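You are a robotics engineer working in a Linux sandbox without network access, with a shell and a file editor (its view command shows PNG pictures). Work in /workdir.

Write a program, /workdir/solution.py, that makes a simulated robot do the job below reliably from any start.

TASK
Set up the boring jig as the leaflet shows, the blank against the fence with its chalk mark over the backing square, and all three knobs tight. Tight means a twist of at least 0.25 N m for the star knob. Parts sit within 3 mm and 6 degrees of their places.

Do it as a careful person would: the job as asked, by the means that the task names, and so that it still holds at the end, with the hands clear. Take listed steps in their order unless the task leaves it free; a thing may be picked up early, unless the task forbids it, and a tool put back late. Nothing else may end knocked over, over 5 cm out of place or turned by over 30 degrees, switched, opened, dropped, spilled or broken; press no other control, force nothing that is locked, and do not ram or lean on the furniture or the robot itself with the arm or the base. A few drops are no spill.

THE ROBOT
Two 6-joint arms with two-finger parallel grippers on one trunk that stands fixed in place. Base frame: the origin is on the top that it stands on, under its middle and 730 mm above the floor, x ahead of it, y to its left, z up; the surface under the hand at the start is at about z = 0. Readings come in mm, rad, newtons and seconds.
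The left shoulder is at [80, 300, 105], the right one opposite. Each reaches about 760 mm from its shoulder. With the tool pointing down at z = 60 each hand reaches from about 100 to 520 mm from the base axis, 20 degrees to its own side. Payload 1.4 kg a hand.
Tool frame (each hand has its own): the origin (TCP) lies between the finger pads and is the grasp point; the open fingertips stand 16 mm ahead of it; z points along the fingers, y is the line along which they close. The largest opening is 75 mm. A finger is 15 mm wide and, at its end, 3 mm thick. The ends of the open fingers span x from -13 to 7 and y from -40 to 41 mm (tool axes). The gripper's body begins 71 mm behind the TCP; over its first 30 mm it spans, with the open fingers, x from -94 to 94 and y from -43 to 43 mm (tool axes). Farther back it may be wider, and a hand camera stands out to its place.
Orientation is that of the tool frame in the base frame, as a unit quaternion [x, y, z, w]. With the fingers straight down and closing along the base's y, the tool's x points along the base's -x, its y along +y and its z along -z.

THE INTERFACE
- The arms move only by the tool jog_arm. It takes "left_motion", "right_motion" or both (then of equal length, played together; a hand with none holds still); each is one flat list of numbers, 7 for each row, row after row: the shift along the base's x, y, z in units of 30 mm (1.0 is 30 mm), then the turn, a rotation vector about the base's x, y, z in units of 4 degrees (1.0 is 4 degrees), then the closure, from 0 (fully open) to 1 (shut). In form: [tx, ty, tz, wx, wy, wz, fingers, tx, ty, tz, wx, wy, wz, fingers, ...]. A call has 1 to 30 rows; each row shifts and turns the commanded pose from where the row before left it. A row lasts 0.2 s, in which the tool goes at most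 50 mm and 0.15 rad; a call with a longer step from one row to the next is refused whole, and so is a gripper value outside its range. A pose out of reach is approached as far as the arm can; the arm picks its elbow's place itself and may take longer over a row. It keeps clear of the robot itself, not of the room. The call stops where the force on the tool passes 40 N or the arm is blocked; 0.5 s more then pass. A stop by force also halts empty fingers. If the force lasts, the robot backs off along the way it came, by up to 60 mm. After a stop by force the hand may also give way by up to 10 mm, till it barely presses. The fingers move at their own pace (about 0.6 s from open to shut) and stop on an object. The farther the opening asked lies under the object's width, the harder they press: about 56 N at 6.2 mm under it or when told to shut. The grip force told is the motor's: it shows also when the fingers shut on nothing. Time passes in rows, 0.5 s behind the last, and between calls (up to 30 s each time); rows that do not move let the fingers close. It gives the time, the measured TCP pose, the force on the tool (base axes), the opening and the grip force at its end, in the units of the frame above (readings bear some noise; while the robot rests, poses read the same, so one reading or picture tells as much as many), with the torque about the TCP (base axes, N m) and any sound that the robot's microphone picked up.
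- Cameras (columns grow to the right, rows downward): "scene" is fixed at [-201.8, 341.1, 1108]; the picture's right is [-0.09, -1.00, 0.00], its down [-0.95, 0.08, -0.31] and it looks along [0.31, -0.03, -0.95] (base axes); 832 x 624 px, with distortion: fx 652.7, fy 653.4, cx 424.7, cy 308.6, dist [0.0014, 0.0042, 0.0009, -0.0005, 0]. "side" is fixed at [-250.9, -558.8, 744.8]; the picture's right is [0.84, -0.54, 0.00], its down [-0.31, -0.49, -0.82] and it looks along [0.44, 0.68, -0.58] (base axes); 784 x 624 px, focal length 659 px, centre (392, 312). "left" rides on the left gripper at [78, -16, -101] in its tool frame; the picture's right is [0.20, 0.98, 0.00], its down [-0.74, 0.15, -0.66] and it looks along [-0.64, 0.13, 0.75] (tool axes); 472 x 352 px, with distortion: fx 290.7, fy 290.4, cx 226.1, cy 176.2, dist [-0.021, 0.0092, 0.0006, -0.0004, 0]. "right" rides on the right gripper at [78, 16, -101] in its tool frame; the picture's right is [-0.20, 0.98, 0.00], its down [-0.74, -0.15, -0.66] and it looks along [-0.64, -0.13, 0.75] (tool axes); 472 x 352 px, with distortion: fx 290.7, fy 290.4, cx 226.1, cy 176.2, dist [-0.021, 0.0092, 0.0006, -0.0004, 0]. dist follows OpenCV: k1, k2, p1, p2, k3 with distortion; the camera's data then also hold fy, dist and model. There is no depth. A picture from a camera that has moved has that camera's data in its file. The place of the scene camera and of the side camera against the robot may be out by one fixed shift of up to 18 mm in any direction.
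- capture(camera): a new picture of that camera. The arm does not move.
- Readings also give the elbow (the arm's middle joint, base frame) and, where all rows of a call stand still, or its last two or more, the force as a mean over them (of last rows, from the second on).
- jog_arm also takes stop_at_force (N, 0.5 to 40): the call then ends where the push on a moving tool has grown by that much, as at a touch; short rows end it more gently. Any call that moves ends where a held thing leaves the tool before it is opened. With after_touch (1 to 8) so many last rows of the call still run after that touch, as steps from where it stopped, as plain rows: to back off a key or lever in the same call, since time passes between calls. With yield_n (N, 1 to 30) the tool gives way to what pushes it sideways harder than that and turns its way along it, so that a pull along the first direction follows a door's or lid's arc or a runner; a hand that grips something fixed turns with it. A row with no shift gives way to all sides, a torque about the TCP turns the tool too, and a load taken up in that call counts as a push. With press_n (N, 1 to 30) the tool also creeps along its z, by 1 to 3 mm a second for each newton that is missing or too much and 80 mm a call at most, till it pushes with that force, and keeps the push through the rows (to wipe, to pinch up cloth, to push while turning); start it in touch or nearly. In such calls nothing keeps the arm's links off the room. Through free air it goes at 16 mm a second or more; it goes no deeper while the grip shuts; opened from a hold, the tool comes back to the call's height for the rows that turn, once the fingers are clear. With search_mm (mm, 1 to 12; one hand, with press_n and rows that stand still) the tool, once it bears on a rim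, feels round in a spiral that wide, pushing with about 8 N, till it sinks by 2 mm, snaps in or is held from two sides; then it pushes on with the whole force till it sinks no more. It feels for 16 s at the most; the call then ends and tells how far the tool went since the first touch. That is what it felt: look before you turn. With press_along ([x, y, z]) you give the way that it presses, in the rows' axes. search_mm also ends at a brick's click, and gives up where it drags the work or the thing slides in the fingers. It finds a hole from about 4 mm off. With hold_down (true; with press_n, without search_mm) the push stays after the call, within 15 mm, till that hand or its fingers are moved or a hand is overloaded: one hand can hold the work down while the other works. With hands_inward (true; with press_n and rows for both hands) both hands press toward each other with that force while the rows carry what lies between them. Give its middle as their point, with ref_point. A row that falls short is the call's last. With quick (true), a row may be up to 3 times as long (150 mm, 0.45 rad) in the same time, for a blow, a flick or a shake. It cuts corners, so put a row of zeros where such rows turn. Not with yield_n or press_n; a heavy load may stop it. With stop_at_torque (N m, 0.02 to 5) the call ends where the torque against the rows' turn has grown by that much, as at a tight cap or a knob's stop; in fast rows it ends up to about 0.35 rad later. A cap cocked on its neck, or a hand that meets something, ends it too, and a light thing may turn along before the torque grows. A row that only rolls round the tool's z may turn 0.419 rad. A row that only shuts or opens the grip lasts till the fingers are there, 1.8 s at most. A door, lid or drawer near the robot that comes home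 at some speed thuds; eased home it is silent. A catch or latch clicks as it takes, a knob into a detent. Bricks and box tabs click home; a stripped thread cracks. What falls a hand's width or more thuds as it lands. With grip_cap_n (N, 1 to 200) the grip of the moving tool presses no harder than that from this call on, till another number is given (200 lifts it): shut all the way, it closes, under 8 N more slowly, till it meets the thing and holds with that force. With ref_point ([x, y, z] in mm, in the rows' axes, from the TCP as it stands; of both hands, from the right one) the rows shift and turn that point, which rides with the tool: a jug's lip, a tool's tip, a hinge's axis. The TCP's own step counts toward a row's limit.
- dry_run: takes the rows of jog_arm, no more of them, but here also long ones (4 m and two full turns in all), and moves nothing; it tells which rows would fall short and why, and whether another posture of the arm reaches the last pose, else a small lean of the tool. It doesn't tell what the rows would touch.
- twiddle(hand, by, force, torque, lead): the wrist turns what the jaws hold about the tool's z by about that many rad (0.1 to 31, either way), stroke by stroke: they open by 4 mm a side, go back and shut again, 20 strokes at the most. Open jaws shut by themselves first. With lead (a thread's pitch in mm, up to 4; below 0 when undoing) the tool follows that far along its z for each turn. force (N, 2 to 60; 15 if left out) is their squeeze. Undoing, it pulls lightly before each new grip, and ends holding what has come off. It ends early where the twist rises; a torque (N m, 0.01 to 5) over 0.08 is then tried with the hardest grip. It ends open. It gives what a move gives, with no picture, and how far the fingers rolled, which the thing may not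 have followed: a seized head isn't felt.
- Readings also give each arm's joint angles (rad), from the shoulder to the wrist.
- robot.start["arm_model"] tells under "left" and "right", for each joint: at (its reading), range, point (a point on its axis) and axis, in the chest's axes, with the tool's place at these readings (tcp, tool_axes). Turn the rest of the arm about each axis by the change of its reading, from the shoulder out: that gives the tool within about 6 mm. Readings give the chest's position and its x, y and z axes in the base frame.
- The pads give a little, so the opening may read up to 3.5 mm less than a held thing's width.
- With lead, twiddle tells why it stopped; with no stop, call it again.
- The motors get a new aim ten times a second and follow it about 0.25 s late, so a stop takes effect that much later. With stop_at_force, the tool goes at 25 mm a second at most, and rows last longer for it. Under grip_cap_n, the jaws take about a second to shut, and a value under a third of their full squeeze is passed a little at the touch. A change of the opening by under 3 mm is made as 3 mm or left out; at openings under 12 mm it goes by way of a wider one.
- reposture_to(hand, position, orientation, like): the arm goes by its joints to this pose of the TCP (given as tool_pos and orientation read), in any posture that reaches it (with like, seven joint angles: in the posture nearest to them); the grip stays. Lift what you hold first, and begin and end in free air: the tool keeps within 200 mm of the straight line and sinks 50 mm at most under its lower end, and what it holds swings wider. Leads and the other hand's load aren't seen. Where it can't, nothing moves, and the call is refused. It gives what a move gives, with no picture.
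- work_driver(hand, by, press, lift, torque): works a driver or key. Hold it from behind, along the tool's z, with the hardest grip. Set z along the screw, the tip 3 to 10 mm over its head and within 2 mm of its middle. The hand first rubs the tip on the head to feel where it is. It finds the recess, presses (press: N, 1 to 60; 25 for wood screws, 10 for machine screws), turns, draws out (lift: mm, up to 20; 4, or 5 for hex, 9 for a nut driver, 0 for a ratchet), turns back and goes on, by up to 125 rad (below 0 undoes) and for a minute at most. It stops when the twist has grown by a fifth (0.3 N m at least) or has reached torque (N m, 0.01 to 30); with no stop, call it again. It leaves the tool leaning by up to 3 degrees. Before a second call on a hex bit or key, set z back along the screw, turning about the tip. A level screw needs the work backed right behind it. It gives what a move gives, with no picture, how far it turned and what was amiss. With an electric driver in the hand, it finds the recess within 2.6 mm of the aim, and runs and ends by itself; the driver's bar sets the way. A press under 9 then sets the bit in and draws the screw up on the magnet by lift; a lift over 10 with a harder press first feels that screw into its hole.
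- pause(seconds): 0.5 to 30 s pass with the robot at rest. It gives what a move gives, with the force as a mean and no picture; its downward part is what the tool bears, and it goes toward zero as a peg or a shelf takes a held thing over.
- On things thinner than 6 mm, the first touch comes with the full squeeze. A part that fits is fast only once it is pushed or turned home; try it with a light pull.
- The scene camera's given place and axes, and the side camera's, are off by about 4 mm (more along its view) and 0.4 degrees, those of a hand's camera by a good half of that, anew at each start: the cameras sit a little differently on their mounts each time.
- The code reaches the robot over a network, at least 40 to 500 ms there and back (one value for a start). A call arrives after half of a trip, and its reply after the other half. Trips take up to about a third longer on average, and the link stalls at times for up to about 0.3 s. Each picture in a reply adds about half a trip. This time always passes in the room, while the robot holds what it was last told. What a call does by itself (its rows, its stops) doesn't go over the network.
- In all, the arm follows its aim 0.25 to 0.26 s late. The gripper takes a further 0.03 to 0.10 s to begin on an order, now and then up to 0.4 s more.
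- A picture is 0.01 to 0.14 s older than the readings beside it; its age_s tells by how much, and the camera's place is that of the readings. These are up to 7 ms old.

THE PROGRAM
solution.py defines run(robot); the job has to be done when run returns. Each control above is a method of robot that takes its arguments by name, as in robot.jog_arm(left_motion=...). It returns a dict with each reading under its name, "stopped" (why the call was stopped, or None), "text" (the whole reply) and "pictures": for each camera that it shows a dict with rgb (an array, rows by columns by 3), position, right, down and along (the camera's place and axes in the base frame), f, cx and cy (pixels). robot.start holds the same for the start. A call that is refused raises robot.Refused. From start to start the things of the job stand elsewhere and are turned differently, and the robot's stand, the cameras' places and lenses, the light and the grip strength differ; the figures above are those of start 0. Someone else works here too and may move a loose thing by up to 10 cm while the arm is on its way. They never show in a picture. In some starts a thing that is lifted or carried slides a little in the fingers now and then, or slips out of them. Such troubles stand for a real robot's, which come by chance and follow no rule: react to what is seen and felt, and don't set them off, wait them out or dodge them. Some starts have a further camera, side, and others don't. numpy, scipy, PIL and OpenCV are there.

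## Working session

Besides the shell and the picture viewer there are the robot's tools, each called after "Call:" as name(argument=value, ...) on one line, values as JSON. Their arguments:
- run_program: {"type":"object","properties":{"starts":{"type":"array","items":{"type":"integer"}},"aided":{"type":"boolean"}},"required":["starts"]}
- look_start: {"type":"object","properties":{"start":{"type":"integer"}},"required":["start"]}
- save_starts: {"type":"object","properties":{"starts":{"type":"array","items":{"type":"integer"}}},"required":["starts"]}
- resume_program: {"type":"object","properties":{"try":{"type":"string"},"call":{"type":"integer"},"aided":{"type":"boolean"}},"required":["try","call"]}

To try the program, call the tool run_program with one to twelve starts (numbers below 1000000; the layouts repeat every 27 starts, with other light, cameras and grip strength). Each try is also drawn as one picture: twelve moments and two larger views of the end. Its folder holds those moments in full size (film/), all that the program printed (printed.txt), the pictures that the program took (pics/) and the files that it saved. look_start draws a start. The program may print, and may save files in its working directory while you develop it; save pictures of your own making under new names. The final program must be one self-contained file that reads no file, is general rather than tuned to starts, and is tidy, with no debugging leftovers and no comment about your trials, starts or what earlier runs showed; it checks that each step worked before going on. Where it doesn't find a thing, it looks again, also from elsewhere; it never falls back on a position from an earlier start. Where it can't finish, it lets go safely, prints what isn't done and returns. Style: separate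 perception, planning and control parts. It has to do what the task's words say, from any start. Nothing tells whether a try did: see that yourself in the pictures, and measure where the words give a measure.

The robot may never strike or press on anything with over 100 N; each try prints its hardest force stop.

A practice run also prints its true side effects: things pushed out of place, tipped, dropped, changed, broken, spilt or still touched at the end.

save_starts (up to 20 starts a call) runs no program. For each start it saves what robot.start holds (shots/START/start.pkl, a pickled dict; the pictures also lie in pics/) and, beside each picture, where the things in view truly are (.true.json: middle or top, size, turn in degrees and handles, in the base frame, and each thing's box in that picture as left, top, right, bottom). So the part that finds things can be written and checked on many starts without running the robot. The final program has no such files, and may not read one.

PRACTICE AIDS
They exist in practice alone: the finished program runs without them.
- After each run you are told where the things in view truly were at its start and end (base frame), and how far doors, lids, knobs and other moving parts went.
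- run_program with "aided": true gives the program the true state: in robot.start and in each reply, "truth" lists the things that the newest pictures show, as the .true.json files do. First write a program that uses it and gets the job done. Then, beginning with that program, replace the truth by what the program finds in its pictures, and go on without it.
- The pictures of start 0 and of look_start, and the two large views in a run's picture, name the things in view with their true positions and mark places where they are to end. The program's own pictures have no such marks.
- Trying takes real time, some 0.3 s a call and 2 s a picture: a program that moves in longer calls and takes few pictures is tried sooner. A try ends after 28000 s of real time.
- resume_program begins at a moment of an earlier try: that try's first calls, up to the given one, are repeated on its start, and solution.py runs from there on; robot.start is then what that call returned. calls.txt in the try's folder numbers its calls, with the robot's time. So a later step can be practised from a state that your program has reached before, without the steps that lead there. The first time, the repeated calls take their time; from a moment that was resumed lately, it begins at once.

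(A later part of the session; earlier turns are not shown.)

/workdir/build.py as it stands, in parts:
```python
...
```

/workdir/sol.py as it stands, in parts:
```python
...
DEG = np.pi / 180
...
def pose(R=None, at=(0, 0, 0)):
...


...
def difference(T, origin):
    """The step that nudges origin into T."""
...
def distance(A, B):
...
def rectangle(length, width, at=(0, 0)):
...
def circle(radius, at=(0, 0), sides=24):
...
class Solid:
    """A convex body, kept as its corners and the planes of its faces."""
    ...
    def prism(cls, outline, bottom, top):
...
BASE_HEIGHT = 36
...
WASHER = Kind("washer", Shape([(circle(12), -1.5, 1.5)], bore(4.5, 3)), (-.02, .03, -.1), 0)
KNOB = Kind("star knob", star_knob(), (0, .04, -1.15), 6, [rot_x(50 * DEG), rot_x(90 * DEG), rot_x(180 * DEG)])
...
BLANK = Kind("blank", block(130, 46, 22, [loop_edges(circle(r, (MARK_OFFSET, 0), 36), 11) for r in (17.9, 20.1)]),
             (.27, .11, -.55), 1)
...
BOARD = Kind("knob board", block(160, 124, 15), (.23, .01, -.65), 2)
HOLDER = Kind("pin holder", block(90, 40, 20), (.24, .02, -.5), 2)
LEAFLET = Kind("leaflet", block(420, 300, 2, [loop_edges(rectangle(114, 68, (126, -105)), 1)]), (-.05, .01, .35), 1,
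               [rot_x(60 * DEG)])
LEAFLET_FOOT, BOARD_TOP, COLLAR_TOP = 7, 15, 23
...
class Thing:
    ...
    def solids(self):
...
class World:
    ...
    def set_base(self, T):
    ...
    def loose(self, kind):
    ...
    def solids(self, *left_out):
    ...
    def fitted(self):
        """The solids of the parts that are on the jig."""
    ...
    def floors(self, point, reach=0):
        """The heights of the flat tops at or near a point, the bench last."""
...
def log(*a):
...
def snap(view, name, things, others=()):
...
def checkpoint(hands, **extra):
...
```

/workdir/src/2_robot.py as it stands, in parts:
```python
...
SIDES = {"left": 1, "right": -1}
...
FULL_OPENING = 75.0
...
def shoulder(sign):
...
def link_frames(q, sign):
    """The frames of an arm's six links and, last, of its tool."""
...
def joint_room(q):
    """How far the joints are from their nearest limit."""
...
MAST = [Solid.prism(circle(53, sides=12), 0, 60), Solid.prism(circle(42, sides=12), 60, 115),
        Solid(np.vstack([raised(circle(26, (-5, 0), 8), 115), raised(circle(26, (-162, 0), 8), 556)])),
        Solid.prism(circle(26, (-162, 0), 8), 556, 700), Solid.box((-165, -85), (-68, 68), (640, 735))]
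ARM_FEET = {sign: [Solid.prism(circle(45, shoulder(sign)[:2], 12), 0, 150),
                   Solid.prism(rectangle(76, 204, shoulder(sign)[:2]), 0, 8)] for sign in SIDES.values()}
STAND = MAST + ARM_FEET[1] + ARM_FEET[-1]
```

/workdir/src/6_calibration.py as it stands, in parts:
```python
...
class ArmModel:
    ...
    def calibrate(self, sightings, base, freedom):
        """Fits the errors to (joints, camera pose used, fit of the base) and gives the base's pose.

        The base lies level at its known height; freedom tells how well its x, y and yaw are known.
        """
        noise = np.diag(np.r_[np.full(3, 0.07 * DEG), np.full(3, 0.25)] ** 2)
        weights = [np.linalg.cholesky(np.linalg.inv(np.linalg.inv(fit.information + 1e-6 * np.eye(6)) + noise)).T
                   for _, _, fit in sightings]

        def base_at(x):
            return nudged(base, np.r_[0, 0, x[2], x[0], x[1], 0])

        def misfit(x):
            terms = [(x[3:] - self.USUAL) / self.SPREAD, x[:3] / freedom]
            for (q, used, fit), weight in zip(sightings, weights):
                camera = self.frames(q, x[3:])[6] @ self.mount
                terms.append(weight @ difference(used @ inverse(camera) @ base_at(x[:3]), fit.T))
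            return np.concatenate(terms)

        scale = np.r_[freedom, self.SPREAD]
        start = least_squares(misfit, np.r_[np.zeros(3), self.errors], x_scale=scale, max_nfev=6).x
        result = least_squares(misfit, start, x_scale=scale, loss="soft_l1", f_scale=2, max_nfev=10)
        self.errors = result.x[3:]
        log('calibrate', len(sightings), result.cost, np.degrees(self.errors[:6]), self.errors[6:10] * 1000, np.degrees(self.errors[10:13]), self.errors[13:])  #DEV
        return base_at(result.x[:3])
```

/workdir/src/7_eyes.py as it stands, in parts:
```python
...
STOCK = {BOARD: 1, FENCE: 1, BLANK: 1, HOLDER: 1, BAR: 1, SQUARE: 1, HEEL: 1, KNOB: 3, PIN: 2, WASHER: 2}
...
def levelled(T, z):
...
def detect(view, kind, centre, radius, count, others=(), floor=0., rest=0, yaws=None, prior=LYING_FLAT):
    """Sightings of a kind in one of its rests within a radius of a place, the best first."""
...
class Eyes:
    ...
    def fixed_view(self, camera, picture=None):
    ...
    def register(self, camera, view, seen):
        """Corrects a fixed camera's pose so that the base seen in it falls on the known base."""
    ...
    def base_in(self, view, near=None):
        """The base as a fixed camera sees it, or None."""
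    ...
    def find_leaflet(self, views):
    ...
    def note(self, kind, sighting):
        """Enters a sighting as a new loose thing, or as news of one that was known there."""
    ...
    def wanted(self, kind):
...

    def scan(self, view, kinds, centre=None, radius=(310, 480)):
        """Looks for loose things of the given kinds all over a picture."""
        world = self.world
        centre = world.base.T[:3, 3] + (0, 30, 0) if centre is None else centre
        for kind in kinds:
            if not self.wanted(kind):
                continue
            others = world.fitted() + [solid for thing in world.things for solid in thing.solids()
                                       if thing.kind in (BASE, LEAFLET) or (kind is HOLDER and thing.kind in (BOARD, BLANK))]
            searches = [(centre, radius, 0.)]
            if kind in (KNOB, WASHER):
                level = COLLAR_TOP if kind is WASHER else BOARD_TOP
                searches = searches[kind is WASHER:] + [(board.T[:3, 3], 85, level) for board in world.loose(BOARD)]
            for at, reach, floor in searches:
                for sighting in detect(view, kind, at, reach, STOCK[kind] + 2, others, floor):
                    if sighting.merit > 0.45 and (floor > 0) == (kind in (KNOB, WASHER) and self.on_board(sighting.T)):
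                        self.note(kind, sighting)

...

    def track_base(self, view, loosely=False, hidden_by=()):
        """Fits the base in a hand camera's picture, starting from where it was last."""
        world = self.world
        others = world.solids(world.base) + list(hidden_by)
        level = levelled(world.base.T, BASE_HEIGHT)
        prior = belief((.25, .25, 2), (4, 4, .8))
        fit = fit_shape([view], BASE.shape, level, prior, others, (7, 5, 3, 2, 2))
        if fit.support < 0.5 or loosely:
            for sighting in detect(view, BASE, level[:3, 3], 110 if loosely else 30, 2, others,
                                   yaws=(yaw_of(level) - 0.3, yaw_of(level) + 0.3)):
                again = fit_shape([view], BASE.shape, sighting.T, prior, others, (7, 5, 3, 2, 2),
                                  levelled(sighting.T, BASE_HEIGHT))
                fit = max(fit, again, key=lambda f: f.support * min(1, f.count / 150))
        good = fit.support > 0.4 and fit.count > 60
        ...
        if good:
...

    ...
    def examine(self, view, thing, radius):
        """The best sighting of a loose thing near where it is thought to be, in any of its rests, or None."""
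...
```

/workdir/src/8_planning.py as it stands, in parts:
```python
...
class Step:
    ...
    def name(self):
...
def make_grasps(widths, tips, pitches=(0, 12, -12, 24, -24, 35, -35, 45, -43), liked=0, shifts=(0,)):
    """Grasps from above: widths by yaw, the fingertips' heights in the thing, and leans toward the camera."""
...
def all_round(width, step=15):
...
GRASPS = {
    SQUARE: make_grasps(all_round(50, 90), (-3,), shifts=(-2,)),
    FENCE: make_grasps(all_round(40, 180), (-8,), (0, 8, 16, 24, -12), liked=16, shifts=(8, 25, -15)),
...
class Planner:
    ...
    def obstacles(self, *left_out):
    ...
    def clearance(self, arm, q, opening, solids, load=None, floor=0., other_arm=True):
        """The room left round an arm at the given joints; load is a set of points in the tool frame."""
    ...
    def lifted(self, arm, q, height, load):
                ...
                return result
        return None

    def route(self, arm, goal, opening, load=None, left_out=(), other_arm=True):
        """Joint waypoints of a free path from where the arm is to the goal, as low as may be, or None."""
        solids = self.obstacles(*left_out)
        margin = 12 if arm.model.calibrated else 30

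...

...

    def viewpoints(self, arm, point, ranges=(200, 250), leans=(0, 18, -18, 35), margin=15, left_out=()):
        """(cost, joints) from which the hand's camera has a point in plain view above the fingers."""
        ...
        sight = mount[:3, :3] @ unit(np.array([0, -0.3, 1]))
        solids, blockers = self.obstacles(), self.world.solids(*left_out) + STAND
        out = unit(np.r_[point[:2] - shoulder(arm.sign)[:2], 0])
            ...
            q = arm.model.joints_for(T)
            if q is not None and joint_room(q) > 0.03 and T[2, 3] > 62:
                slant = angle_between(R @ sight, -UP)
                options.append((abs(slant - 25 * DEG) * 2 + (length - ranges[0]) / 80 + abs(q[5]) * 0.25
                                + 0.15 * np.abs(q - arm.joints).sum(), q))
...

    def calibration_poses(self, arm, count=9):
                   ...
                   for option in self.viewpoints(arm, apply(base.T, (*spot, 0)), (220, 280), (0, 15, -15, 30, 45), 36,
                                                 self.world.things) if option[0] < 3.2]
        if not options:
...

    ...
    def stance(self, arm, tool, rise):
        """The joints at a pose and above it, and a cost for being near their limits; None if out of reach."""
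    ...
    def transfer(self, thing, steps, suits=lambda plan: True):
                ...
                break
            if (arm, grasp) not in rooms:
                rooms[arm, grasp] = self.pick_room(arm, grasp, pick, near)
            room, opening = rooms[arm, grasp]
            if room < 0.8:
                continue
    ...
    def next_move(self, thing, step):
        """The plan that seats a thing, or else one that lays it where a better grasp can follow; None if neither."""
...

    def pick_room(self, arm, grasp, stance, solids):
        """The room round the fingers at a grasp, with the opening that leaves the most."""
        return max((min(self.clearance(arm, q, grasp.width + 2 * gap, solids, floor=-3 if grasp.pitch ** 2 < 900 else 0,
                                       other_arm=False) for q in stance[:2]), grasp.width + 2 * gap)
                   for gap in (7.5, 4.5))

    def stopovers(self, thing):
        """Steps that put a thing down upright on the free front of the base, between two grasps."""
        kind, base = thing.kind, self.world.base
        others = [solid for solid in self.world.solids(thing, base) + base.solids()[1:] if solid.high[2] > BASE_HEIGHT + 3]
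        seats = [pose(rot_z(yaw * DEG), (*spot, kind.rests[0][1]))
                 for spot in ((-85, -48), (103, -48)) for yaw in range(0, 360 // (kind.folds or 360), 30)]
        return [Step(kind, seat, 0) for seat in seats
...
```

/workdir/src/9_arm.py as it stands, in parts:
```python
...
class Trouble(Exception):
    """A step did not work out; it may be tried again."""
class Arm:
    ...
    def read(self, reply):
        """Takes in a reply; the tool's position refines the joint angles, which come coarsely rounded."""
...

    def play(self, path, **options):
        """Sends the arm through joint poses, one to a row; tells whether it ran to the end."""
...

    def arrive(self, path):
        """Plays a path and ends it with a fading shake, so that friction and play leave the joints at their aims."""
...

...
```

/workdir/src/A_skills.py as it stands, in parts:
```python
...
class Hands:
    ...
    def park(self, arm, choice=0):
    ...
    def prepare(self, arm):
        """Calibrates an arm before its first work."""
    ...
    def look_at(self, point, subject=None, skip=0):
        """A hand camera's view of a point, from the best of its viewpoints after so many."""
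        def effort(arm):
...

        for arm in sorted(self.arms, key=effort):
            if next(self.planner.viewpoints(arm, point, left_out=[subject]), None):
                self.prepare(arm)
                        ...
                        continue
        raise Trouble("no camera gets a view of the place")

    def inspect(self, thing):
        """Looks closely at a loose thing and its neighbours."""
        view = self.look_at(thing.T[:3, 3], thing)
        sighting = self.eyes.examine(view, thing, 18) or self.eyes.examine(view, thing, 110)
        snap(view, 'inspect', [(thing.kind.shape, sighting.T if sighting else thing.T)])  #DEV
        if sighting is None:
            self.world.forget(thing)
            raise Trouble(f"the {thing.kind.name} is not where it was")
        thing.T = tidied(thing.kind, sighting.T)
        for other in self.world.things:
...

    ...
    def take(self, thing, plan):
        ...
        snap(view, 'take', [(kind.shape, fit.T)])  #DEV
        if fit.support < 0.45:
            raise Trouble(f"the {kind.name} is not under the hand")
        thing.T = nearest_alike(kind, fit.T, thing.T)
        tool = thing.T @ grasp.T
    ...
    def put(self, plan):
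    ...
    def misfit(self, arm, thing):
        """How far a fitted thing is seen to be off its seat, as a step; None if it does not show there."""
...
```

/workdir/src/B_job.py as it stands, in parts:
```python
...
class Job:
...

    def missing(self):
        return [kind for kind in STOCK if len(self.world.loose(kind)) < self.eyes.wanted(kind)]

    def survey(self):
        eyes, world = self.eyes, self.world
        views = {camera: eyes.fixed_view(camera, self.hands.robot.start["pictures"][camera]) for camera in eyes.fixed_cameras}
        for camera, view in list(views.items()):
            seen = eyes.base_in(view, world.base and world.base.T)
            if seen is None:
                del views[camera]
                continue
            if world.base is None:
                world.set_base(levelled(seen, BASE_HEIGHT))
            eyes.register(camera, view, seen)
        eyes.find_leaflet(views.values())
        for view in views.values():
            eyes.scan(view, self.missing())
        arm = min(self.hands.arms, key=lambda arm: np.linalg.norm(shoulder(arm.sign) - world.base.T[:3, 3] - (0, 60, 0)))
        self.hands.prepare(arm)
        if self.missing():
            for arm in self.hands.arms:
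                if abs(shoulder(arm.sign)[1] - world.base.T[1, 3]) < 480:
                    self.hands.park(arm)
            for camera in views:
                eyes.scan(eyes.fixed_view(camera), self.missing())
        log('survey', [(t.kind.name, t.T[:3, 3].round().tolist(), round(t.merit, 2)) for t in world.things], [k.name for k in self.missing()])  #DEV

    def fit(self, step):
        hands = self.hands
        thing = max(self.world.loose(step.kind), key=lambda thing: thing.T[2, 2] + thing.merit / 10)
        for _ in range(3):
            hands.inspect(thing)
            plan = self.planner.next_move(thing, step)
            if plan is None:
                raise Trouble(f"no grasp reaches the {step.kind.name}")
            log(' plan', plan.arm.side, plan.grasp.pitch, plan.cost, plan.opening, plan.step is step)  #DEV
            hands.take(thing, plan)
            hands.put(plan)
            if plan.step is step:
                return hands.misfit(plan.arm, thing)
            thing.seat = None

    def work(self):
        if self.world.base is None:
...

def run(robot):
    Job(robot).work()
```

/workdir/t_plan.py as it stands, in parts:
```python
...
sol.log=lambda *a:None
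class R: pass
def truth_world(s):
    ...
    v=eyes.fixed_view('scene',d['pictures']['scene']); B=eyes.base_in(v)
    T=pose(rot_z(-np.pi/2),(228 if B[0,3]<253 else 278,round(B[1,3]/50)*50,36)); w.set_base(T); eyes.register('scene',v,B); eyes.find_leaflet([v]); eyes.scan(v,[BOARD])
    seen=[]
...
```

```bash
cd /workdir
python3 - <<'E'
p='/workdir/src/2_robot.py'; s=open(p).read()
s=s[:s.index('ARM_FEET =')]+'''STAND = MAST + [solid for sign in SIDES.values() for solid in (
    Solid.prism(circle(45, shoulder(sign)[:2], 12), 0, 150), Solid.prism(rectangle(76, 204, shoulder(sign)[:2]), 0, 8))]
# About here the robot's own guard stops a hand that nears the foot of an arm.
GUARDED = [solid for sign in SIDES.values() for solid in (
    Solid.prism(circle(55, shoulder(sign)[:2], 12), 0, 150), Solid.prism(rectangle(76, 224, shoulder(sign)[:2]), 0, 60))]
'''
open(p,'w').write(s)

p='/workdir/src/6_calibration.py'; s=open(p).read()
s=s.replace("np.full(3, 0.07 * DEG), np.full(3, 0.25)","np.full(3, 0.13 * DEG), np.full(3, 0.35)")
open(p,'w').write(s)

p='/workdir/src/8_planning.py'; s=open(p).read()
s=s.replace('''        solids = self.obstacles(*left_out)
        margin = 12''','''        solids = self.obstacles(*left_out) + GUARDED
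        margin = 12''')
s=s.replace('''    def viewpoints(self, arm, point, ranges=(200, 250), leans=(0, 18, -18, 35), margin=15, left_out=()):''',
'''    def viewpoints(self, arm, point, ranges=(200, 250, 160), leans=(0, 18, -18, 35, -35), margin=15, left_out=()):''')
s=s.replace('''        solids, blockers = self.obstacles(), self.world.solids(*left_out) + STAND''','''        solids, blockers = self.obstacles() + GUARDED, self.world.solids(*left_out) + STAND''')
s=s.replace("if q is not None and joint_room(q) > 0.03 and T[2, 3] > 62:","if q is not None and joint_room(q) > 0.03 and T[2, 3] > 55:")
s=s.replace("+ (length - ranges[0]) / 80 +","+ abs(length - ranges[0]) / 60 +")
s=s.replace("self.world.things) if option[0] < 3.2]","self.world.things) if option[0] < 3.4 and option[1][1] > -0.7]")
s=s.replace('''            if (arm, grasp) not in rooms:
                rooms[arm, grasp] = self.pick_room(arm, grasp, pick, near)
            room, opening = rooms[arm, grasp]
''','''            if (arm, grasp) not in rooms:
                rooms[arm, grasp] = self.pick_room(arm, grasp, pick, near)
            room, opening = rooms[arm, grasp]
''')
a=s.index('    def pick_room('); b=s.index('    def stopovers(')
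s=s[:a]+'''    def pick_room(self, arm, grasp, stance, solids):
        """The room round the fingers at a grasp, with the opening that leaves the most."""
        low, high = stance[:2]
        room, opening = max((min(self.clearance(arm, q, opening, solids, floor=-3, other_arm=False) for q in (low, high)),
                             opening) for opening in (grasp.width + 15, grasp.width + 9))
        if room > 0:
            guard = self.clearance(arm, low, opening, GUARDED + MAST, floor=-100, other_arm=False)
            if guard < -12 or (guard < 20 and not arm.may_reach(high, low, opening)):
                return 0, opening
        return room, opening

'''+s[b:]
s=s.replace("SQUARE: make_grasps(all_round(50, 90), (-3,), shifts=(-2,)),","SQUARE: make_grasps(all_round(50, 90), (-3,), shifts=(-2, 15, -15)),")
open(p,'w').write(s)

p='/workdir/src/9_arm.py'; s=open(p).read()
a=s.index('    def play('); b=s.index('    def arrive(')
s=s[:a]+'''    def rows(self, path, opening):
        """The motion argument that leads from the present aim through joint poses, and the aim that it ends at."""
        rows, aim = [], self.aim
        for q in path:
            T = link_frames(q, self.sign)[6]
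            step, aim = difference(T, aim), T
            rows += [*step[3:] / 30, *step[:3] / (4 * DEG), 1 - opening / FULL_OPENING]
        return {self.side + "_motion": [float(value) for value in rows]}, aim

    def may_reach(self, above, q, opening):
        """Asks the robot whether its guard lets the arm come down to a pose."""
        over = np.r_[above[0], 0, 1.6, 1.45, np.pi / 2, above[5]]
        path = np.vstack([np.linspace(self.aim_joints, over, 5)[1:], np.linspace(over, above, 4)[1:],
                          np.linspace(above, q + (q - above) * 0.1, 3)[1:]])
        answer = self.robot.dry_run(**self.rows(path, opening)[0])
        log('    dry run', answer["text"][:90])  #DEV
        return f" {len(path)} (" not in answer["text"]

    def play(self, path, **options):
        """Sends the arm through joint poses, one to a row; tells whether it ran to the end."""
        for first in range(0, len(path), 30):
            motion, self.aim = self.rows(path[first:first + 30], self.asked_opening)
            reply = self.robot.jog_arm(**motion, **options)
            self.read(reply)
            if reply["stopped"] or distance(self.aim, self.read_pose) > 25:
                log('   stopped:', reply["stopped"], distance(self.aim, self.read_pose), self.force)  #DEV
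                self.aim = self.read_pose
                return False
        return True

'''+s[b:]
open(p,'w').write(s)

p='/workdir/src/7_eyes.py'; s=open(p).read()
a=s.index('    def scan('); b=s.index('    def track_base(')
s=s[:a]+'''    def missing(self):
        return [kind for kind in STOCK if len(self.world.loose(kind)) < self.wanted(kind)]

    def scan(self, view, centre=None, radius=(310, 480), thorough=False):
        """Looks all over a picture for the things that are missing; if thorough, in every rest and on every top."""
        world = self.world
        centre = world.base.T[:3, 3] + (0, 30, 0) if centre is None else centre
        for kind in self.missing():
            others = world.fitted() + [solid for thing in world.things for solid in thing.solids()
                                       if thing.kind is LEAFLET or (thing.kind in (BOARD, BLANK) and kind is HOLDER)]
            boards = [board.T[:3, 3] for board in world.loose(BOARD)]
            places = [(centre, radius, 0.)] if thorough or kind is not WASHER else []
            places += [(at, 85, COLLAR_TOP) for at in boards if kind is WASHER]
            places += [(at, 85, BOARD_TOP) for at in boards if kind is KNOB or (thorough and kind.shape.radius < 70)]
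            places += [(world.base.T[:3, 3], (90, 150), BASE_HEIGHT)] if thorough and kind not in (BOARD, HOLDER) else []
            for rest, (at, reach, floor) in itertools.product(range(len(kind.rests) if thorough else 1), places):
                hiding = others + (world.base.solids() if floor != BASE_HEIGHT else [])
                for sighting in detect(view, kind, at, reach, STOCK[kind] + 2, hiding, floor, rest):
                    top = world.floors(sighting.T[:3, 3])[0] if kind is not BOARD else 0
                    if sighting.merit > (0.6 if thorough else 0.45) and -3 < floor - top < 12:
                        self.note(kind, sighting)

'''+s[b:]
open(p,'w').write(s)

p='/workdir/src/A_skills.py'; s=open(p).read()
s=s.replace('''        """A hand camera's view of a point, from the best of its viewpoints after so many."""''','''        """A hand camera's view of a point, from the best of its viewpoints after so many; None if there is none."""''')
s=s.replace('''        raise Trouble("no camera gets a view of the place")
''','''        return None
''')
s=s.replace('''        for arm in sorted(self.arms, key=effort):
            if next''','''        for arm in sorted(self.arms, key=effort):
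            if effort(arm) < 700 and next''')
s=s.replace('''        view = self.look_at(thing.T[:3, 3], thing)
        sighting = self.eyes.examine(view, thing, 18) or self.eyes.examine(view, thing, 110)
''','''        view = self.look_at(thing.T[:3, 3], thing)
        if view:
            self.study(view, thing)

    def study(self, view, thing):
        sighting = self.eyes.examine(view, thing, 18) or self.eyes.examine(view, thing, 110)
''')
s=s.replace('''        if fit.support < 0.45:
            raise''','''        if fit.support < 0.45:
            self.study(view, thing)
            raise''')
open(p,'w').write(s)

p='/workdir/src/B_job.py'; s=open(p).read()
a=s.index('    def missing('); b=s.index('def run(')
s=s[:a]+'''    def survey(self):
        """Finds the base, the leaflet and all parts, and calibrates the nearer arm."""
        eyes, world = self.eyes, self.world
        views = []
        for camera in eyes.fixed_cameras:
            view = eyes.fixed_view(camera, self.hands.robot.start["pictures"][camera])
            seen = eyes.base_in(view, world.base and world.base.T)
            if seen is not None:
                if world.base is None:
                    world.set_base(levelled(seen, BASE_HEIGHT))
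                eyes.register(camera, view, seen)
                views.append(view)
        eyes.find_leaflet(views)
        for view in views:
            eyes.scan(view)
        arm = min(self.hands.arms, key=lambda arm: np.linalg.norm(shoulder(arm.sign) - world.base.T[:3, 3] - (0, 60, 0)))
        self.hands.prepare(arm)
        self.search([kind for kind in STOCK if kind is not HOLDER])
        log('survey', [(t.kind.name[-5:], *t.T[:3, 3].astype(int).tolist(), round(float(t.merit), 2)) for t in world.things], [k.name for k in eyes.missing()])  #DEV

    def outlooks(self):
        """Views in which to seek, as (view, middle, radius): of the fixed cameras first, then of the hands."""
        base = self.world.base.T[:3, 3]
        for choice in (0, 6):
            for arm in self.hands.arms:
                if abs(shoulder(arm.sign)[1] - base[1]) < 520:
                    self.hands.park(arm, choice)
            for camera in self.eyes.corrections:
                yield self.eyes.fixed_view(camera), None, (310, 480)
        for x, y in ((-190, 0), (-190, -170), (-190, 170), (0, 260), (190, 260), (160, 0), (0, 0), (0, -280),
                     (160, -280), (-190, -340), (-190, 340), (0, 420)):
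            view = self.hands.look_at(base + (x, y, -BASE_HEIGHT))
            if view:
                yield view, base + (x, y, 0), 150

    def search(self, kinds):
        """Looks from one place after another until none of the kinds is missing."""
        def lacking():
            return [kind for kind in self.eyes.missing() if kind in kinds]

        for view, middle, radius in self.outlooks() if lacking() else ():
            self.eyes.scan(view, middle, radius)
            if lacking():
                self.eyes.scan(view, middle, radius, thorough=True)
            snap(view, 'search', [(t.kind.shape, t.T) for t in self.world.things])  #DEV
            log('  search', [kind.name for kind in lacking()])  #DEV
            if not lacking():
                return

    def fit(self, step):
        hands = self.hands
        if not self.world.loose(step.kind):
            self.search([step.kind])
        if not self.world.loose(step.kind):
            raise Trouble(f"no {step.kind.name} is to be seen")
        thing = max(self.world.loose(step.kind), key=lambda thing: thing.T[2, 2] + thing.merit / 10)
        for _ in range(3):
            hands.inspect(thing)
            plan = self.planner.next_move(thing, step)
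            if plan is None:
                raise Trouble(f"no grasp reaches the {step.kind.name}")
            log(' plan', plan.arm.side, plan.grasp.pitch, plan.cost, plan.opening, plan.step is step)  #DEV
            hands.take(thing, plan)
            hands.put(plan)
            if plan.step is step:
                return hands.misfit(plan.arm, thing)
            thing.seat = None

    def work(self):
        if self.world.base is None:
            self.survey()
        while self.done < len(self.steps):
            checkpoint(self.hands, done=self.done)  #DEV
            log('STEP', self.steps[self.done].name)  #DEV
            for attempt in range(4):
                try:
                    self.fit(self.steps[self.done])
                    break
                except Trouble as trouble:
                    log('TROUBLE', trouble)  #DEV
                    if attempt == 3 or any(arm.load for arm in self.hands.arms):
                        raise
            self.done += 1


'''+s[b:]
open(p,'w').write(s)
E
sed -i 's/eyes.scan(v,\[BOARD\])/sol.STOCK.copy(); eyes.missing=lambda:[BOARD]; eyes.scan(v)/; s/^class R: pass/class R: pass\nArm.may_reach=lambda s,a,q,o: Planner([s],None).clearance(s,q,o,GUARDED,floor=-100,other_arm=False)>0/' t_plan.py
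python3 build.py STOP_AT_KNOB=True; (python3 t_plan.py $(seq 0 13) > o1.txt 2>&1 & python3 t_plan.py $(seq 14 26) > o2.txt 2>&1; wait); cat o1.txt o2.txt | sed -E 's/ \| [a-z]+:[lr][+-][0-9]+\/[0-3]\.[0-9]( \||$)/\1/g; s/ \| [a-z]+:[lr][+-][0-9]+\/[0-3]\.[0-9]( \||$)/\1/g; s/ \| [a-z]+:[lr][+-][0-9]+\/[0-3]\.[0-9]( \||$)/\1/g; s/ \| [a-z]+:[lr][+-][0-9]+\/[0-3]\.[0-9]( \||$)/\1/g'
```

```text
2024 lines
0 [228. 300.] squa:l+0/1.1 | pin:NONE | bloc:l+0/0.1 l-12/1.2 | bar:l+12/1.4 l+0/2.1 | knob:l+0/0.2 4
1 [278. -50.] squa:r+0/4.1 | wash:l-24/4.5 | knob:l+0/0.7 4
2 [278. 350.] squa:l+0/1.4 l+0/2.6 | knob:l+0/0.5 5
3 [278. 450.] squa:l+0/1.1 | wash:l+24/4.6 | knob:l+0/0.5 3
4 [278. 150.] squa:l+0/1.1 | knob:l+0/0.1 5
5 [228.   0.] squa:r+0/5.9 | knob:l+0/0.1 5
6 [278. 150.] squa:l+24/2.7 | knob:NONE 5
7 [278. 450.] squa:l-24/2.2 l+0/2.6 | knob:l+0/0.6 4
8 [278. -50.] squa:l+35/4.0 | wash:l-24/4.5 | knob:l+0/0.7 5
9 [278. -50.] squa:r+0/4.1 | wash:l-24/4.5 | blan:r+0/0.2 l+0/1.9 | knob:l+12/1.8 5
10 [278. -50.] squa:r+0/4.1 | wash:l-24/4.5 | blan:r+0/0.1 l+0/1.9 | knob:NONE 5
11 [228. 300.] squa:l+0/1.2 | bar:r-12/5.1 l-12/3.1 | knob:l+0/0.1 4
12 [278. 250.] squa:l+0/1.2 | knob:l+0/0.1 4
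13 [278. -50.] squa:NONE | wash:l-24/4.5 | blan:r+0/0.2 l+0/1.9 | knob:l+0/0.7 5
14 [228.   0.] squa:l+0/1.2 | blan:r+0/3.1 l+0/1.1 | knob:l+0/0.9 5
15 [278. 200.] squa:l+0/1.1 | bar:r-24/6.2 | knob:l+12/1.2 4
16 [278.  50.] squa:l+0/1.5 | knob:l+0/0.4 4
17 [278.  50.] squa:r+0/5.6 l+0/2.7 | knob:l+12/0.7 7
18 [278. 150.] squa:l+0/1.2 | blan:l-24/1.9 l-12/1.3 | knob:l+45/3.3 5
19 [278. 200.] squa:l+0/1.1 | knob:l+0/0.1 4
20 [228.  50.] squa:l+12/1.7 | blan:NONE | knob:l+0/0.1 4
21 [278. 150.] squa:l+0/1.1 | knob:l+45/3.7 5
22 [278. 150.] squa:l-12/2.2 | blan:r+24/4.8 | knob:l+0/0.1 5
23 [278. 250.] squa:l+0/1.1 | bar:NONE | knob:NONE 4
24 [278. 350.] squa:l+0/1.5 | bar:l+12/2.1 l+0/2.1 | knob:l+35/2.4 4
25 [278. 200.] squa:l+24/3.3 | bar:r-24/5.9 | knob:l+0/0.1 5
26 [228. 300.] squa:l+24/2.7 | pin:l-43/5.5 | bloc:l+0/0.1 l-12/1.2 | knob:l+0/0.1 5
```

Call:
run_program(starts=[12,24])

```text
start 12: the program ran to its end; ended at 252 s after 107 calls; force stops 2, the hardest at 47 N; side effects: jig base is still touched; picture: runs/014_start12/film.png
truly, at the start (base frame, mm): backing square middle [104.0, 86.0, 6.0], turned 21.0 degrees; beech fence middle [423.0, 250.0, 15.0], turned -90.0 degrees; washer middle [335.0, 527.0, 25.0], turned -90.0 degrees; stop pin middle [481.0, 288.0, 18.0], turned 86.0 degrees; washer middle [285.0, 527.0, 25.0], turned -90.0 degrees; stop pin middle [281.0, 604.0, 18.0], turned 111.0 degrees; opener blank middle [174.0, -65.0, 11.0], turned -14.0 degrees; heel block middle [366.0, -25.0, 13.0], turned -144.0 degrees; clamp bar middle [313.0, -133.0, 7.0], turned -100.0 degrees; star knob middle [484.0, 522.0, 12.0], turned 124.0 degrees; star knob middle [464.0, 446.0, 12.0], turned -141.0 degrees; star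 knob middle [289.0, 468.0, 27.0], turned -113.0 degrees; cross screwdriver middle [338.0, -225.0, 15.0], turned 0.0 degrees; stop holder middle [208.0, 485.0, 10.0], turned -90.0 degrees; screw block middle [463.0, -420.0, 11.0], turned -90.0 degrees; cast opener middle [258.0, -315.0, 17.0], turned 0.0 degrees
truly, at the end (base frame, mm): backing square middle [377.0, 283.0, 44.0], turned 11.0 degrees; beech fence middle [426.0, 250.0, 15.0], turned -92.0 degrees; washer middle [335.0, 527.0, 25.0], turned -90.0 degrees; stop pin middle [481.0, 288.0, 18.0], turned 86.0 degrees; washer middle [285.0, 527.0, 25.0], turned -90.0 degrees; stop pin middle [281.0, 604.0, 18.0], turned 111.0 degrees; opener blank middle [174.0, -65.0, 11.0], turned -14.0 degrees; heel block middle [366.0, -25.0, 13.0], turned -144.0 degrees; clamp bar middle [313.0, -133.0, 7.0], turned -100.0 degrees; star knob middle [484.0, 522.0, 12.0], turned 124.0 degrees; star knob middle [464.0, 446.0, 12.0], turned -141.0 degrees; star knob middle [289.0, 468.0, 27.0], turned -113.0 degrees; jig base middle [308.0, 245.0, 41.0], turned -95.0 degrees; cross screwdriver middle [338.0, -225.0, 15.0], turned 0.0 degrees; screw block middle [463.0, -420.0, 11.0], turned -90.0 degrees; cast opener middle [258.0, -315.0, 17.0], turned 0.0 degrees
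~~~~~^^^^^^^^^^^^^^^^^^^^^^^
  File "solution.py", line 1937, in fit
    hands.take(thing, plan)
    ~~~~~~~~~~^^^^^^^^^^^^^
  File "solution.py", line 1767, in take
    raise Trouble(f"the fingers met something beside the {kind.name}")
<run_path>.Trouble: the fingers met something beside the fence

start 24: the program ran to its end; ended at 399 s after 209 calls; force stops 0; side effects: jig knob1 is still touched; picture: runs/014_start24/film.png
truly, at the start (base frame, mm): backing square middle [60.0, 129.0, 6.0], turned 26.0 degrees; beech fence middle [420.0, 370.0, 15.0], turned -94.0 degrees; washer middle [371.0, 671.0, 25.0], turned -107.0 degrees; stop pin middle [102.0, 486.0, 18.0], turned -144.0 degrees; washer middle [323.0, 686.0, 25.0], turned -107.0 degrees; stop pin middle [15.0, 573.0, 18.0], turned 12.0 degrees; opener blank middle [360.0, 50.0, 11.0], turned -30.0 degrees; heel block middle [419.0, 155.0, 13.0], turned 101.0 degrees; clamp bar middle [262.0, 166.0, 7.0], turned -92.0 degrees; star knob middle [437.0, 694.0, 14.0], turned 164.0 degrees; star knob middle [435.0, 615.0, 27.0], turned 93.0 degrees; star knob middle [310.0, 595.0, 27.0], turned 177.0 degrees; cross screw middle [463.0, -298.0, 24.0], turned -90.0 degrees; cross screw middle [463.0, -342.0, 24.0], turned -90.0 degrees; screw block middle [463.0, -320.0, 11.0], turned -90.0 degrees; jig base middle [278.0, 350.0, 41.0], turned -90.0 degrees
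truly, at the end (base frame, mm): backing square middle [288.0, 380.0, 32.0], turned -180.0 degrees; beech fence middle [331.0, 349.0, 53.0], turned -90.0 degrees; washer middle [331.0, 235.0, 70.0], turned 178.0 degrees; stop pin middle [102.0, 486.0, 18.0], turned -144.0 degrees; washer middle [332.0, 465.0, 70.0], turned -138.0 degrees; stop pin middle [15.0, 573.0, 18.0], turned 12.0 degrees; opener blank middle [360.0, 50.0, 11.0], turned -30.0 degrees; heel block middle [419.0, 155.0, 13.0], turned 101.0 degrees; clamp bar middle [262.0, 166.0, 7.0], turned -92.0 degrees; star knob middle [437.0, 694.0, 14.0], turned 164.0 degrees; star knob middle [332.0, 465.0, 100.0], turned 90.0 degrees; star knob middle [310.0, 595.0, 27.0], turned 177.0 degrees; cross screw middle [463.0, -298.0, 24.0], turned -90.0 degrees; cross screw middle [463.0, -342.0, 24.0], turned -90.0 degrees; screw block middle [463.0, -320.0, 11.0], turned -90.0 degrees; jig base middle [278.0, 350.0, 41.0], turned -90.0 degrees
```

```bash
cd /workdir; grep -v "travel\|calibrat" runs/014_start12/log.txt | cut -c1-170
```

```text
0/0 leaflet 0.84 0.82 [593.31 248.64 136.63  45.71 -48.36 -83.77]
19/53 mount 0.84 [ 0.19  1.26  0.17 -0.12 -0.08  0.05]
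22/66   search ['stop pin']
23/66   search []
23/66 survey [('base', 279, 248, 36, 1.0), ('aflet', 599, 251, 136, 1.0), ('board', 344, 493, 7, 0.96), ('fence', 423, 247, 14, 1.43), ('blank', 174, -66, 10, 1.19), ('p 
23/66 STEP backing square
25/82   examine backing square [(np.float64(0.95), np.float64(0.55), np.float64(0.84))] [ 0.31 -0.94 -1.2  -0.09  0.01  0.24]
26/82     dry run every row is in reach
27/82     dry run every row is in reach
28/82     dry run every row is in reach
29/82     dry run every row is in reach
30/82     dry run every row is in reach
31/82     dry run every row is in reach
32/82     dry run every row is in reach
33/82     dry run every row is in reach
34/82     dry run every row is in reach
35/82     dry run every row is in reach
36/82     dry run every row is in reach
37/82     dry run every row is in reach
38/82     dry run every row is in reach
39/82     dry run every row is in reach
40/82     dry run every row is in reach
41/82     dry run every row is in reach
41/82  plan left 0 2.01 59 True
43/90   refine backing square 0.59 190 [-0.54  0.31  0.52 -0.38 -0.1   0.11]
45/94     settle [-0.72 -0.11 -0.7 ] [0. 0. 0. 0. 0. 0.]
46/96     at grasp [ 0.32  0.04 -0.25] [ 0.9 -1.1 -0.3]
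47/98     gripped 49.0 50 53.6
51/108   in hand 0.64 138 [-0.64  0.11  0.99  0.09 -1.14 -0.32]
51/108   base True 0.79 462 [-0.97 -0.73  0.27  0.19  0.12 -0.3 ]
52/111     settle [ 0.96  1.28 -0.24] [ 0.17  0.04  0.08 -0.12  0.09  0.18]
53/113     settle [ 0.07  0.48 -0.05] [-0.13  0.12  0.06 -0.31 -0.04 -0.21]
54/113   in hand 0.55 136 [ 1.53 -0.56 -1.97  0.14  1.45 -0.01]
54/113   base True 0.78 462 [ 0.56  0.54 -0.03  0.19  0.11 -0.14]
54/113     lined up [-0.02 -2.51  5.09] [-1.28  0.01 -0.11]
55/116     settle [-0.64 -1.06 -0.35] [-0.31  0.09  0.13 -0.41 -0.18 -0.41]
56/118     settle [ 0.24 -0.09  0.39] [-0.09  0.1   0.17 -0.33 -0.11 -0.16]
57/118   in hand 0.71 139 [-1.64  0.58  2.11  0.02 -1.58  0.08]
57/118   base True 0.78 462 [-0.13 -0.42 -0.13  0.16  0.12 -0.19]
57/118     lined up [-0.75  2.15  0.65] [1.48 0.09 0.11]
58/121     settle [0.28 0.25 0.52] [-0.01  0.04  0.14 -0.35 -0.02 -0.19]
59/124     settle [ 0.51 -0.41 -0.37] [-0.26  0.17 -0.   -0.23 -0.33 -0.41]
60/124   in hand 0.7 138 [ 0.08  0.28 -0.07  0.16  0.09  0.16]
60/124   base True 0.77 466 [-0.13  0.72  0.09  0.17  0.12 -0.16]
60/124     lined up [-0.67 -0.45  3.34] [-0.31 -0.04 -0.25]
61/126     settle [-0.19  0.09 -0.43] [-0.08  0.15  0.05 -0.37 -0.19 -0.19]
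62/129     entry [ 0.17 -0.31  3.74] [-0.7  0.2  3.7]
63/146     search [ 0.05  0.66 -3.17] [-3.  -0.1 12.1] time: 146.3
left_tool_pos: [288.1, 274.2, 48.1]
left_orientation: [-0.696, 0.715, -0.036, -0.049]
left_contact_force: [-3.0, -0.1, 12.1]
left_mean force: [-0.8, 1.45, 10.26]
left_torque: [0.24, 0.04, 0.01]
left_opening: 49.0
left_grip_force: 54.1
left_joint angles: [-0.162, -0.072, 0.0, 2.232, 1.019, 1.456, 1.381]
left_elbow: [61.0, 300.1, 368.0]
right_tool_pos: [398.8, -296.1, 120.9]
right_orient
64/148     lowered [0.2  0.47 1.16] [-3.   2.  15.2]
68/152   base True 0.73 482 [ 0.17  0.53 -0.13  0.44  0.04 -0.31]
68/152   refine backing square 0.65 141 [ 0.45 -2.15  3.12  0.41 -0.59 -0.34]
68/152 STEP fence
69/156    stopped: None 85.48 [-12.3   1.4   2. ]
70/160    stopped: None 66.16 [-1.9  0.1  0.2]
72/163   examine fence [(np.float64(0.82), np.float64(0.55), np.float64(0.57))] [ 3.98  7.38 -1.95  0.02  0.   -1.75]
72/163   examine knob board [(np.float64(0.57), np.float64(0.53), np.float64(0.58)), (np.float64(0.4), np.float64(0.43), np.float64(0.55))] [ 4.1  -2.02 -0.89 -0.01 -0.06
72/163   examine star knob [] 
72/163   examine stop pin [(np.float64(0.73), np.float64(0.46), np.float64(0.6)), (np.float64(0.52), np.float64(0.36), np.float64(0.56)), (np.float64(0.51), np.float64(0.
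72/163  plan left 16 0.25 55 True
74/171   refine fence 0.79 324 [ -0.89 -10.33  -0.49   0.03   0.07  -0.17]
76/175    stopped: stopped in row 5 (left hand): the force on the tool passed its limit at 40 N (the readings are from after the stop); the commanded pose is now the meas
76/175     settle [  2.66   0.26 -11.8 ] [-0.14  0.24  0.05 -0.38 -0.25 -0.36]
77/177     settle [  1.6    0.02 -10.87] [ 0.02  0.64  0.45 -0.78  0.15 -0.51]
78/180    stopped: None 41.01 [-1.  -0.5 22.1]
78/180     at grasp [  1.98   0.02 -31.08] [-1.  -0.5 22.1]
79/181 TROUBLE the fingers met something beside the fence
81/186    stopped: None 33.27 [0.2 2.  3.9]
83/189   examine fence [(np.float64(0.58), np.float64(0.46), np.float64(0.48))] [0.15 2.33 0.67 0.05 0.   0.35]
83/189   examine knob board [] 
83/189   examine star knob [(np.float64(0.31), np.float64(0.3), np.float64(0.41)), (np.float64(0.3), np.float64(0.28), np.float64(0.45)), (np.float64(0.29), np.float64(0.
83/189   examine stop pin [(np.float64(0.4), np.float64(0.41), np.float64(0.38)), (np.float64(0.27), np.float64(0.28), np.float64(0.37)), (np.float64(0.22), np.float64(0.
83/189  plan left 16 0.25 55 True
85/196   refine fence 0.74 446 [-0.27 -0.65 -0.17  0.11  0.62 -0.17]
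87/201     settle [ 3.74 -0.25 -9.3 ] [ 0.    1.04  0.85 -1.18  0.17 -0.5 ]
88/203     settle [ 3.54 -0.23 -9.32] [ 0.02  1.44  1.25 -1.58  0.27 -0.42]
89/206    stopped: None 48.11 [-2.5  0.4 21.9]
89/206     at grasp [  4.23  -0.38 -29.95] [-2.5  0.4 21.9]
90/207 TROUBLE the fingers met something beside the fence
92/212    stopped: None 29.38 [-1.4  4.5  8.5]
93/215    stopped: None 27.88 [-6.1  1.2 -0.9]
95/219   examine fence [(np.float64(0.26), np.float64(0.17), np.float64(0.63))] [ 3.84 -2.41  1.99 -0.72 -0.43  2.75]
95/219   examine fence [(np.float64(0.36), np.float64(0.46), np.float64(0.57)), (np.float64(0.26), np.float64(0.17), np.float64(0.63)), (np.float64(0.22), np.float64(0.16
95/219 TROUBLE the fence is not where it was
97/226   search ['fence']
98/226   search []
100/236   examine fence [(np.float64(0.58), np.float64(0.43), np.float64(0.51))] [ 1.42  0.82 -2.28  0.11  0.01  0.08]
100/236   examine knob board [] 
100/236   examine star knob [(np.float64(0.74), np.float64(0.56), np.float64(0.51)), (np.float64(0.34), np.float64(0.25), np.float64(0.52)), (np.float64(0.32), np.float64
100/236   examine stop pin [(np.float64(0.54), np.float64(0.39), np.float64(0.53)), (np.float64(0.38), np.float64(0.31), np.float64(0.48)), (np.float64(0.37), np.float64(
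100/236  plan left 16 0.25 55 True
102/243   refine fence 0.72 450 [ 0.32 -1.1  -0.79  0.03 -0.14 -0.23]
104/247    stopped: None 28.52 [-2.6  0.4 20.6]
104/247     settle [ 9.57 -1.33 -9.23] [-0.06  1.84  1.65 -1.98  0.17 -0.61]
105/249    stopped: None 26.15 [-1.9  1.2 33.7]
105/249     settle [11.09 -0.87 -3.08] [-0.07  2.24  1.62 -2.38  0.14 -1.  ]
106/250    stopped: stopped in row 2 (left hand): the force on the tool passed its limit at 47 N (the readings are from after the stop); the commanded pose is now the mea
106/250     at grasp [ 17.44  -0.35 -32.05] [ 0.5 -0.2  2.5]
107/252 TROUBLE the fingers met something beside the fence
107/252 Traceback (most recent call last):
  File "solution.py", line 2019, in run
    _run(Rec(robot))
    ~~~~^^^^^^^^^^^^
  File "solution.py", line 1961, in run
    Job(robot).work()
    ~~~~~~~~~~~~~~~^^
  File "solution.py", line 1951, in work
    self.fit(self.steps[self.done])
    ~~~~~~~~^^^^^^^^^^^^^^^^^^^^^^^
  File "solution.py", line 1937, in fit
    hands.take(thing, plan)
    ~~~~~~~~~~^^^^^^^^^^^^^
  File "solution.py", line 1767, in take
    raise Trouble(f"the fingers met something beside the {kind.name}")
<run_path>.Trouble: the fingers met something beside the fence
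```

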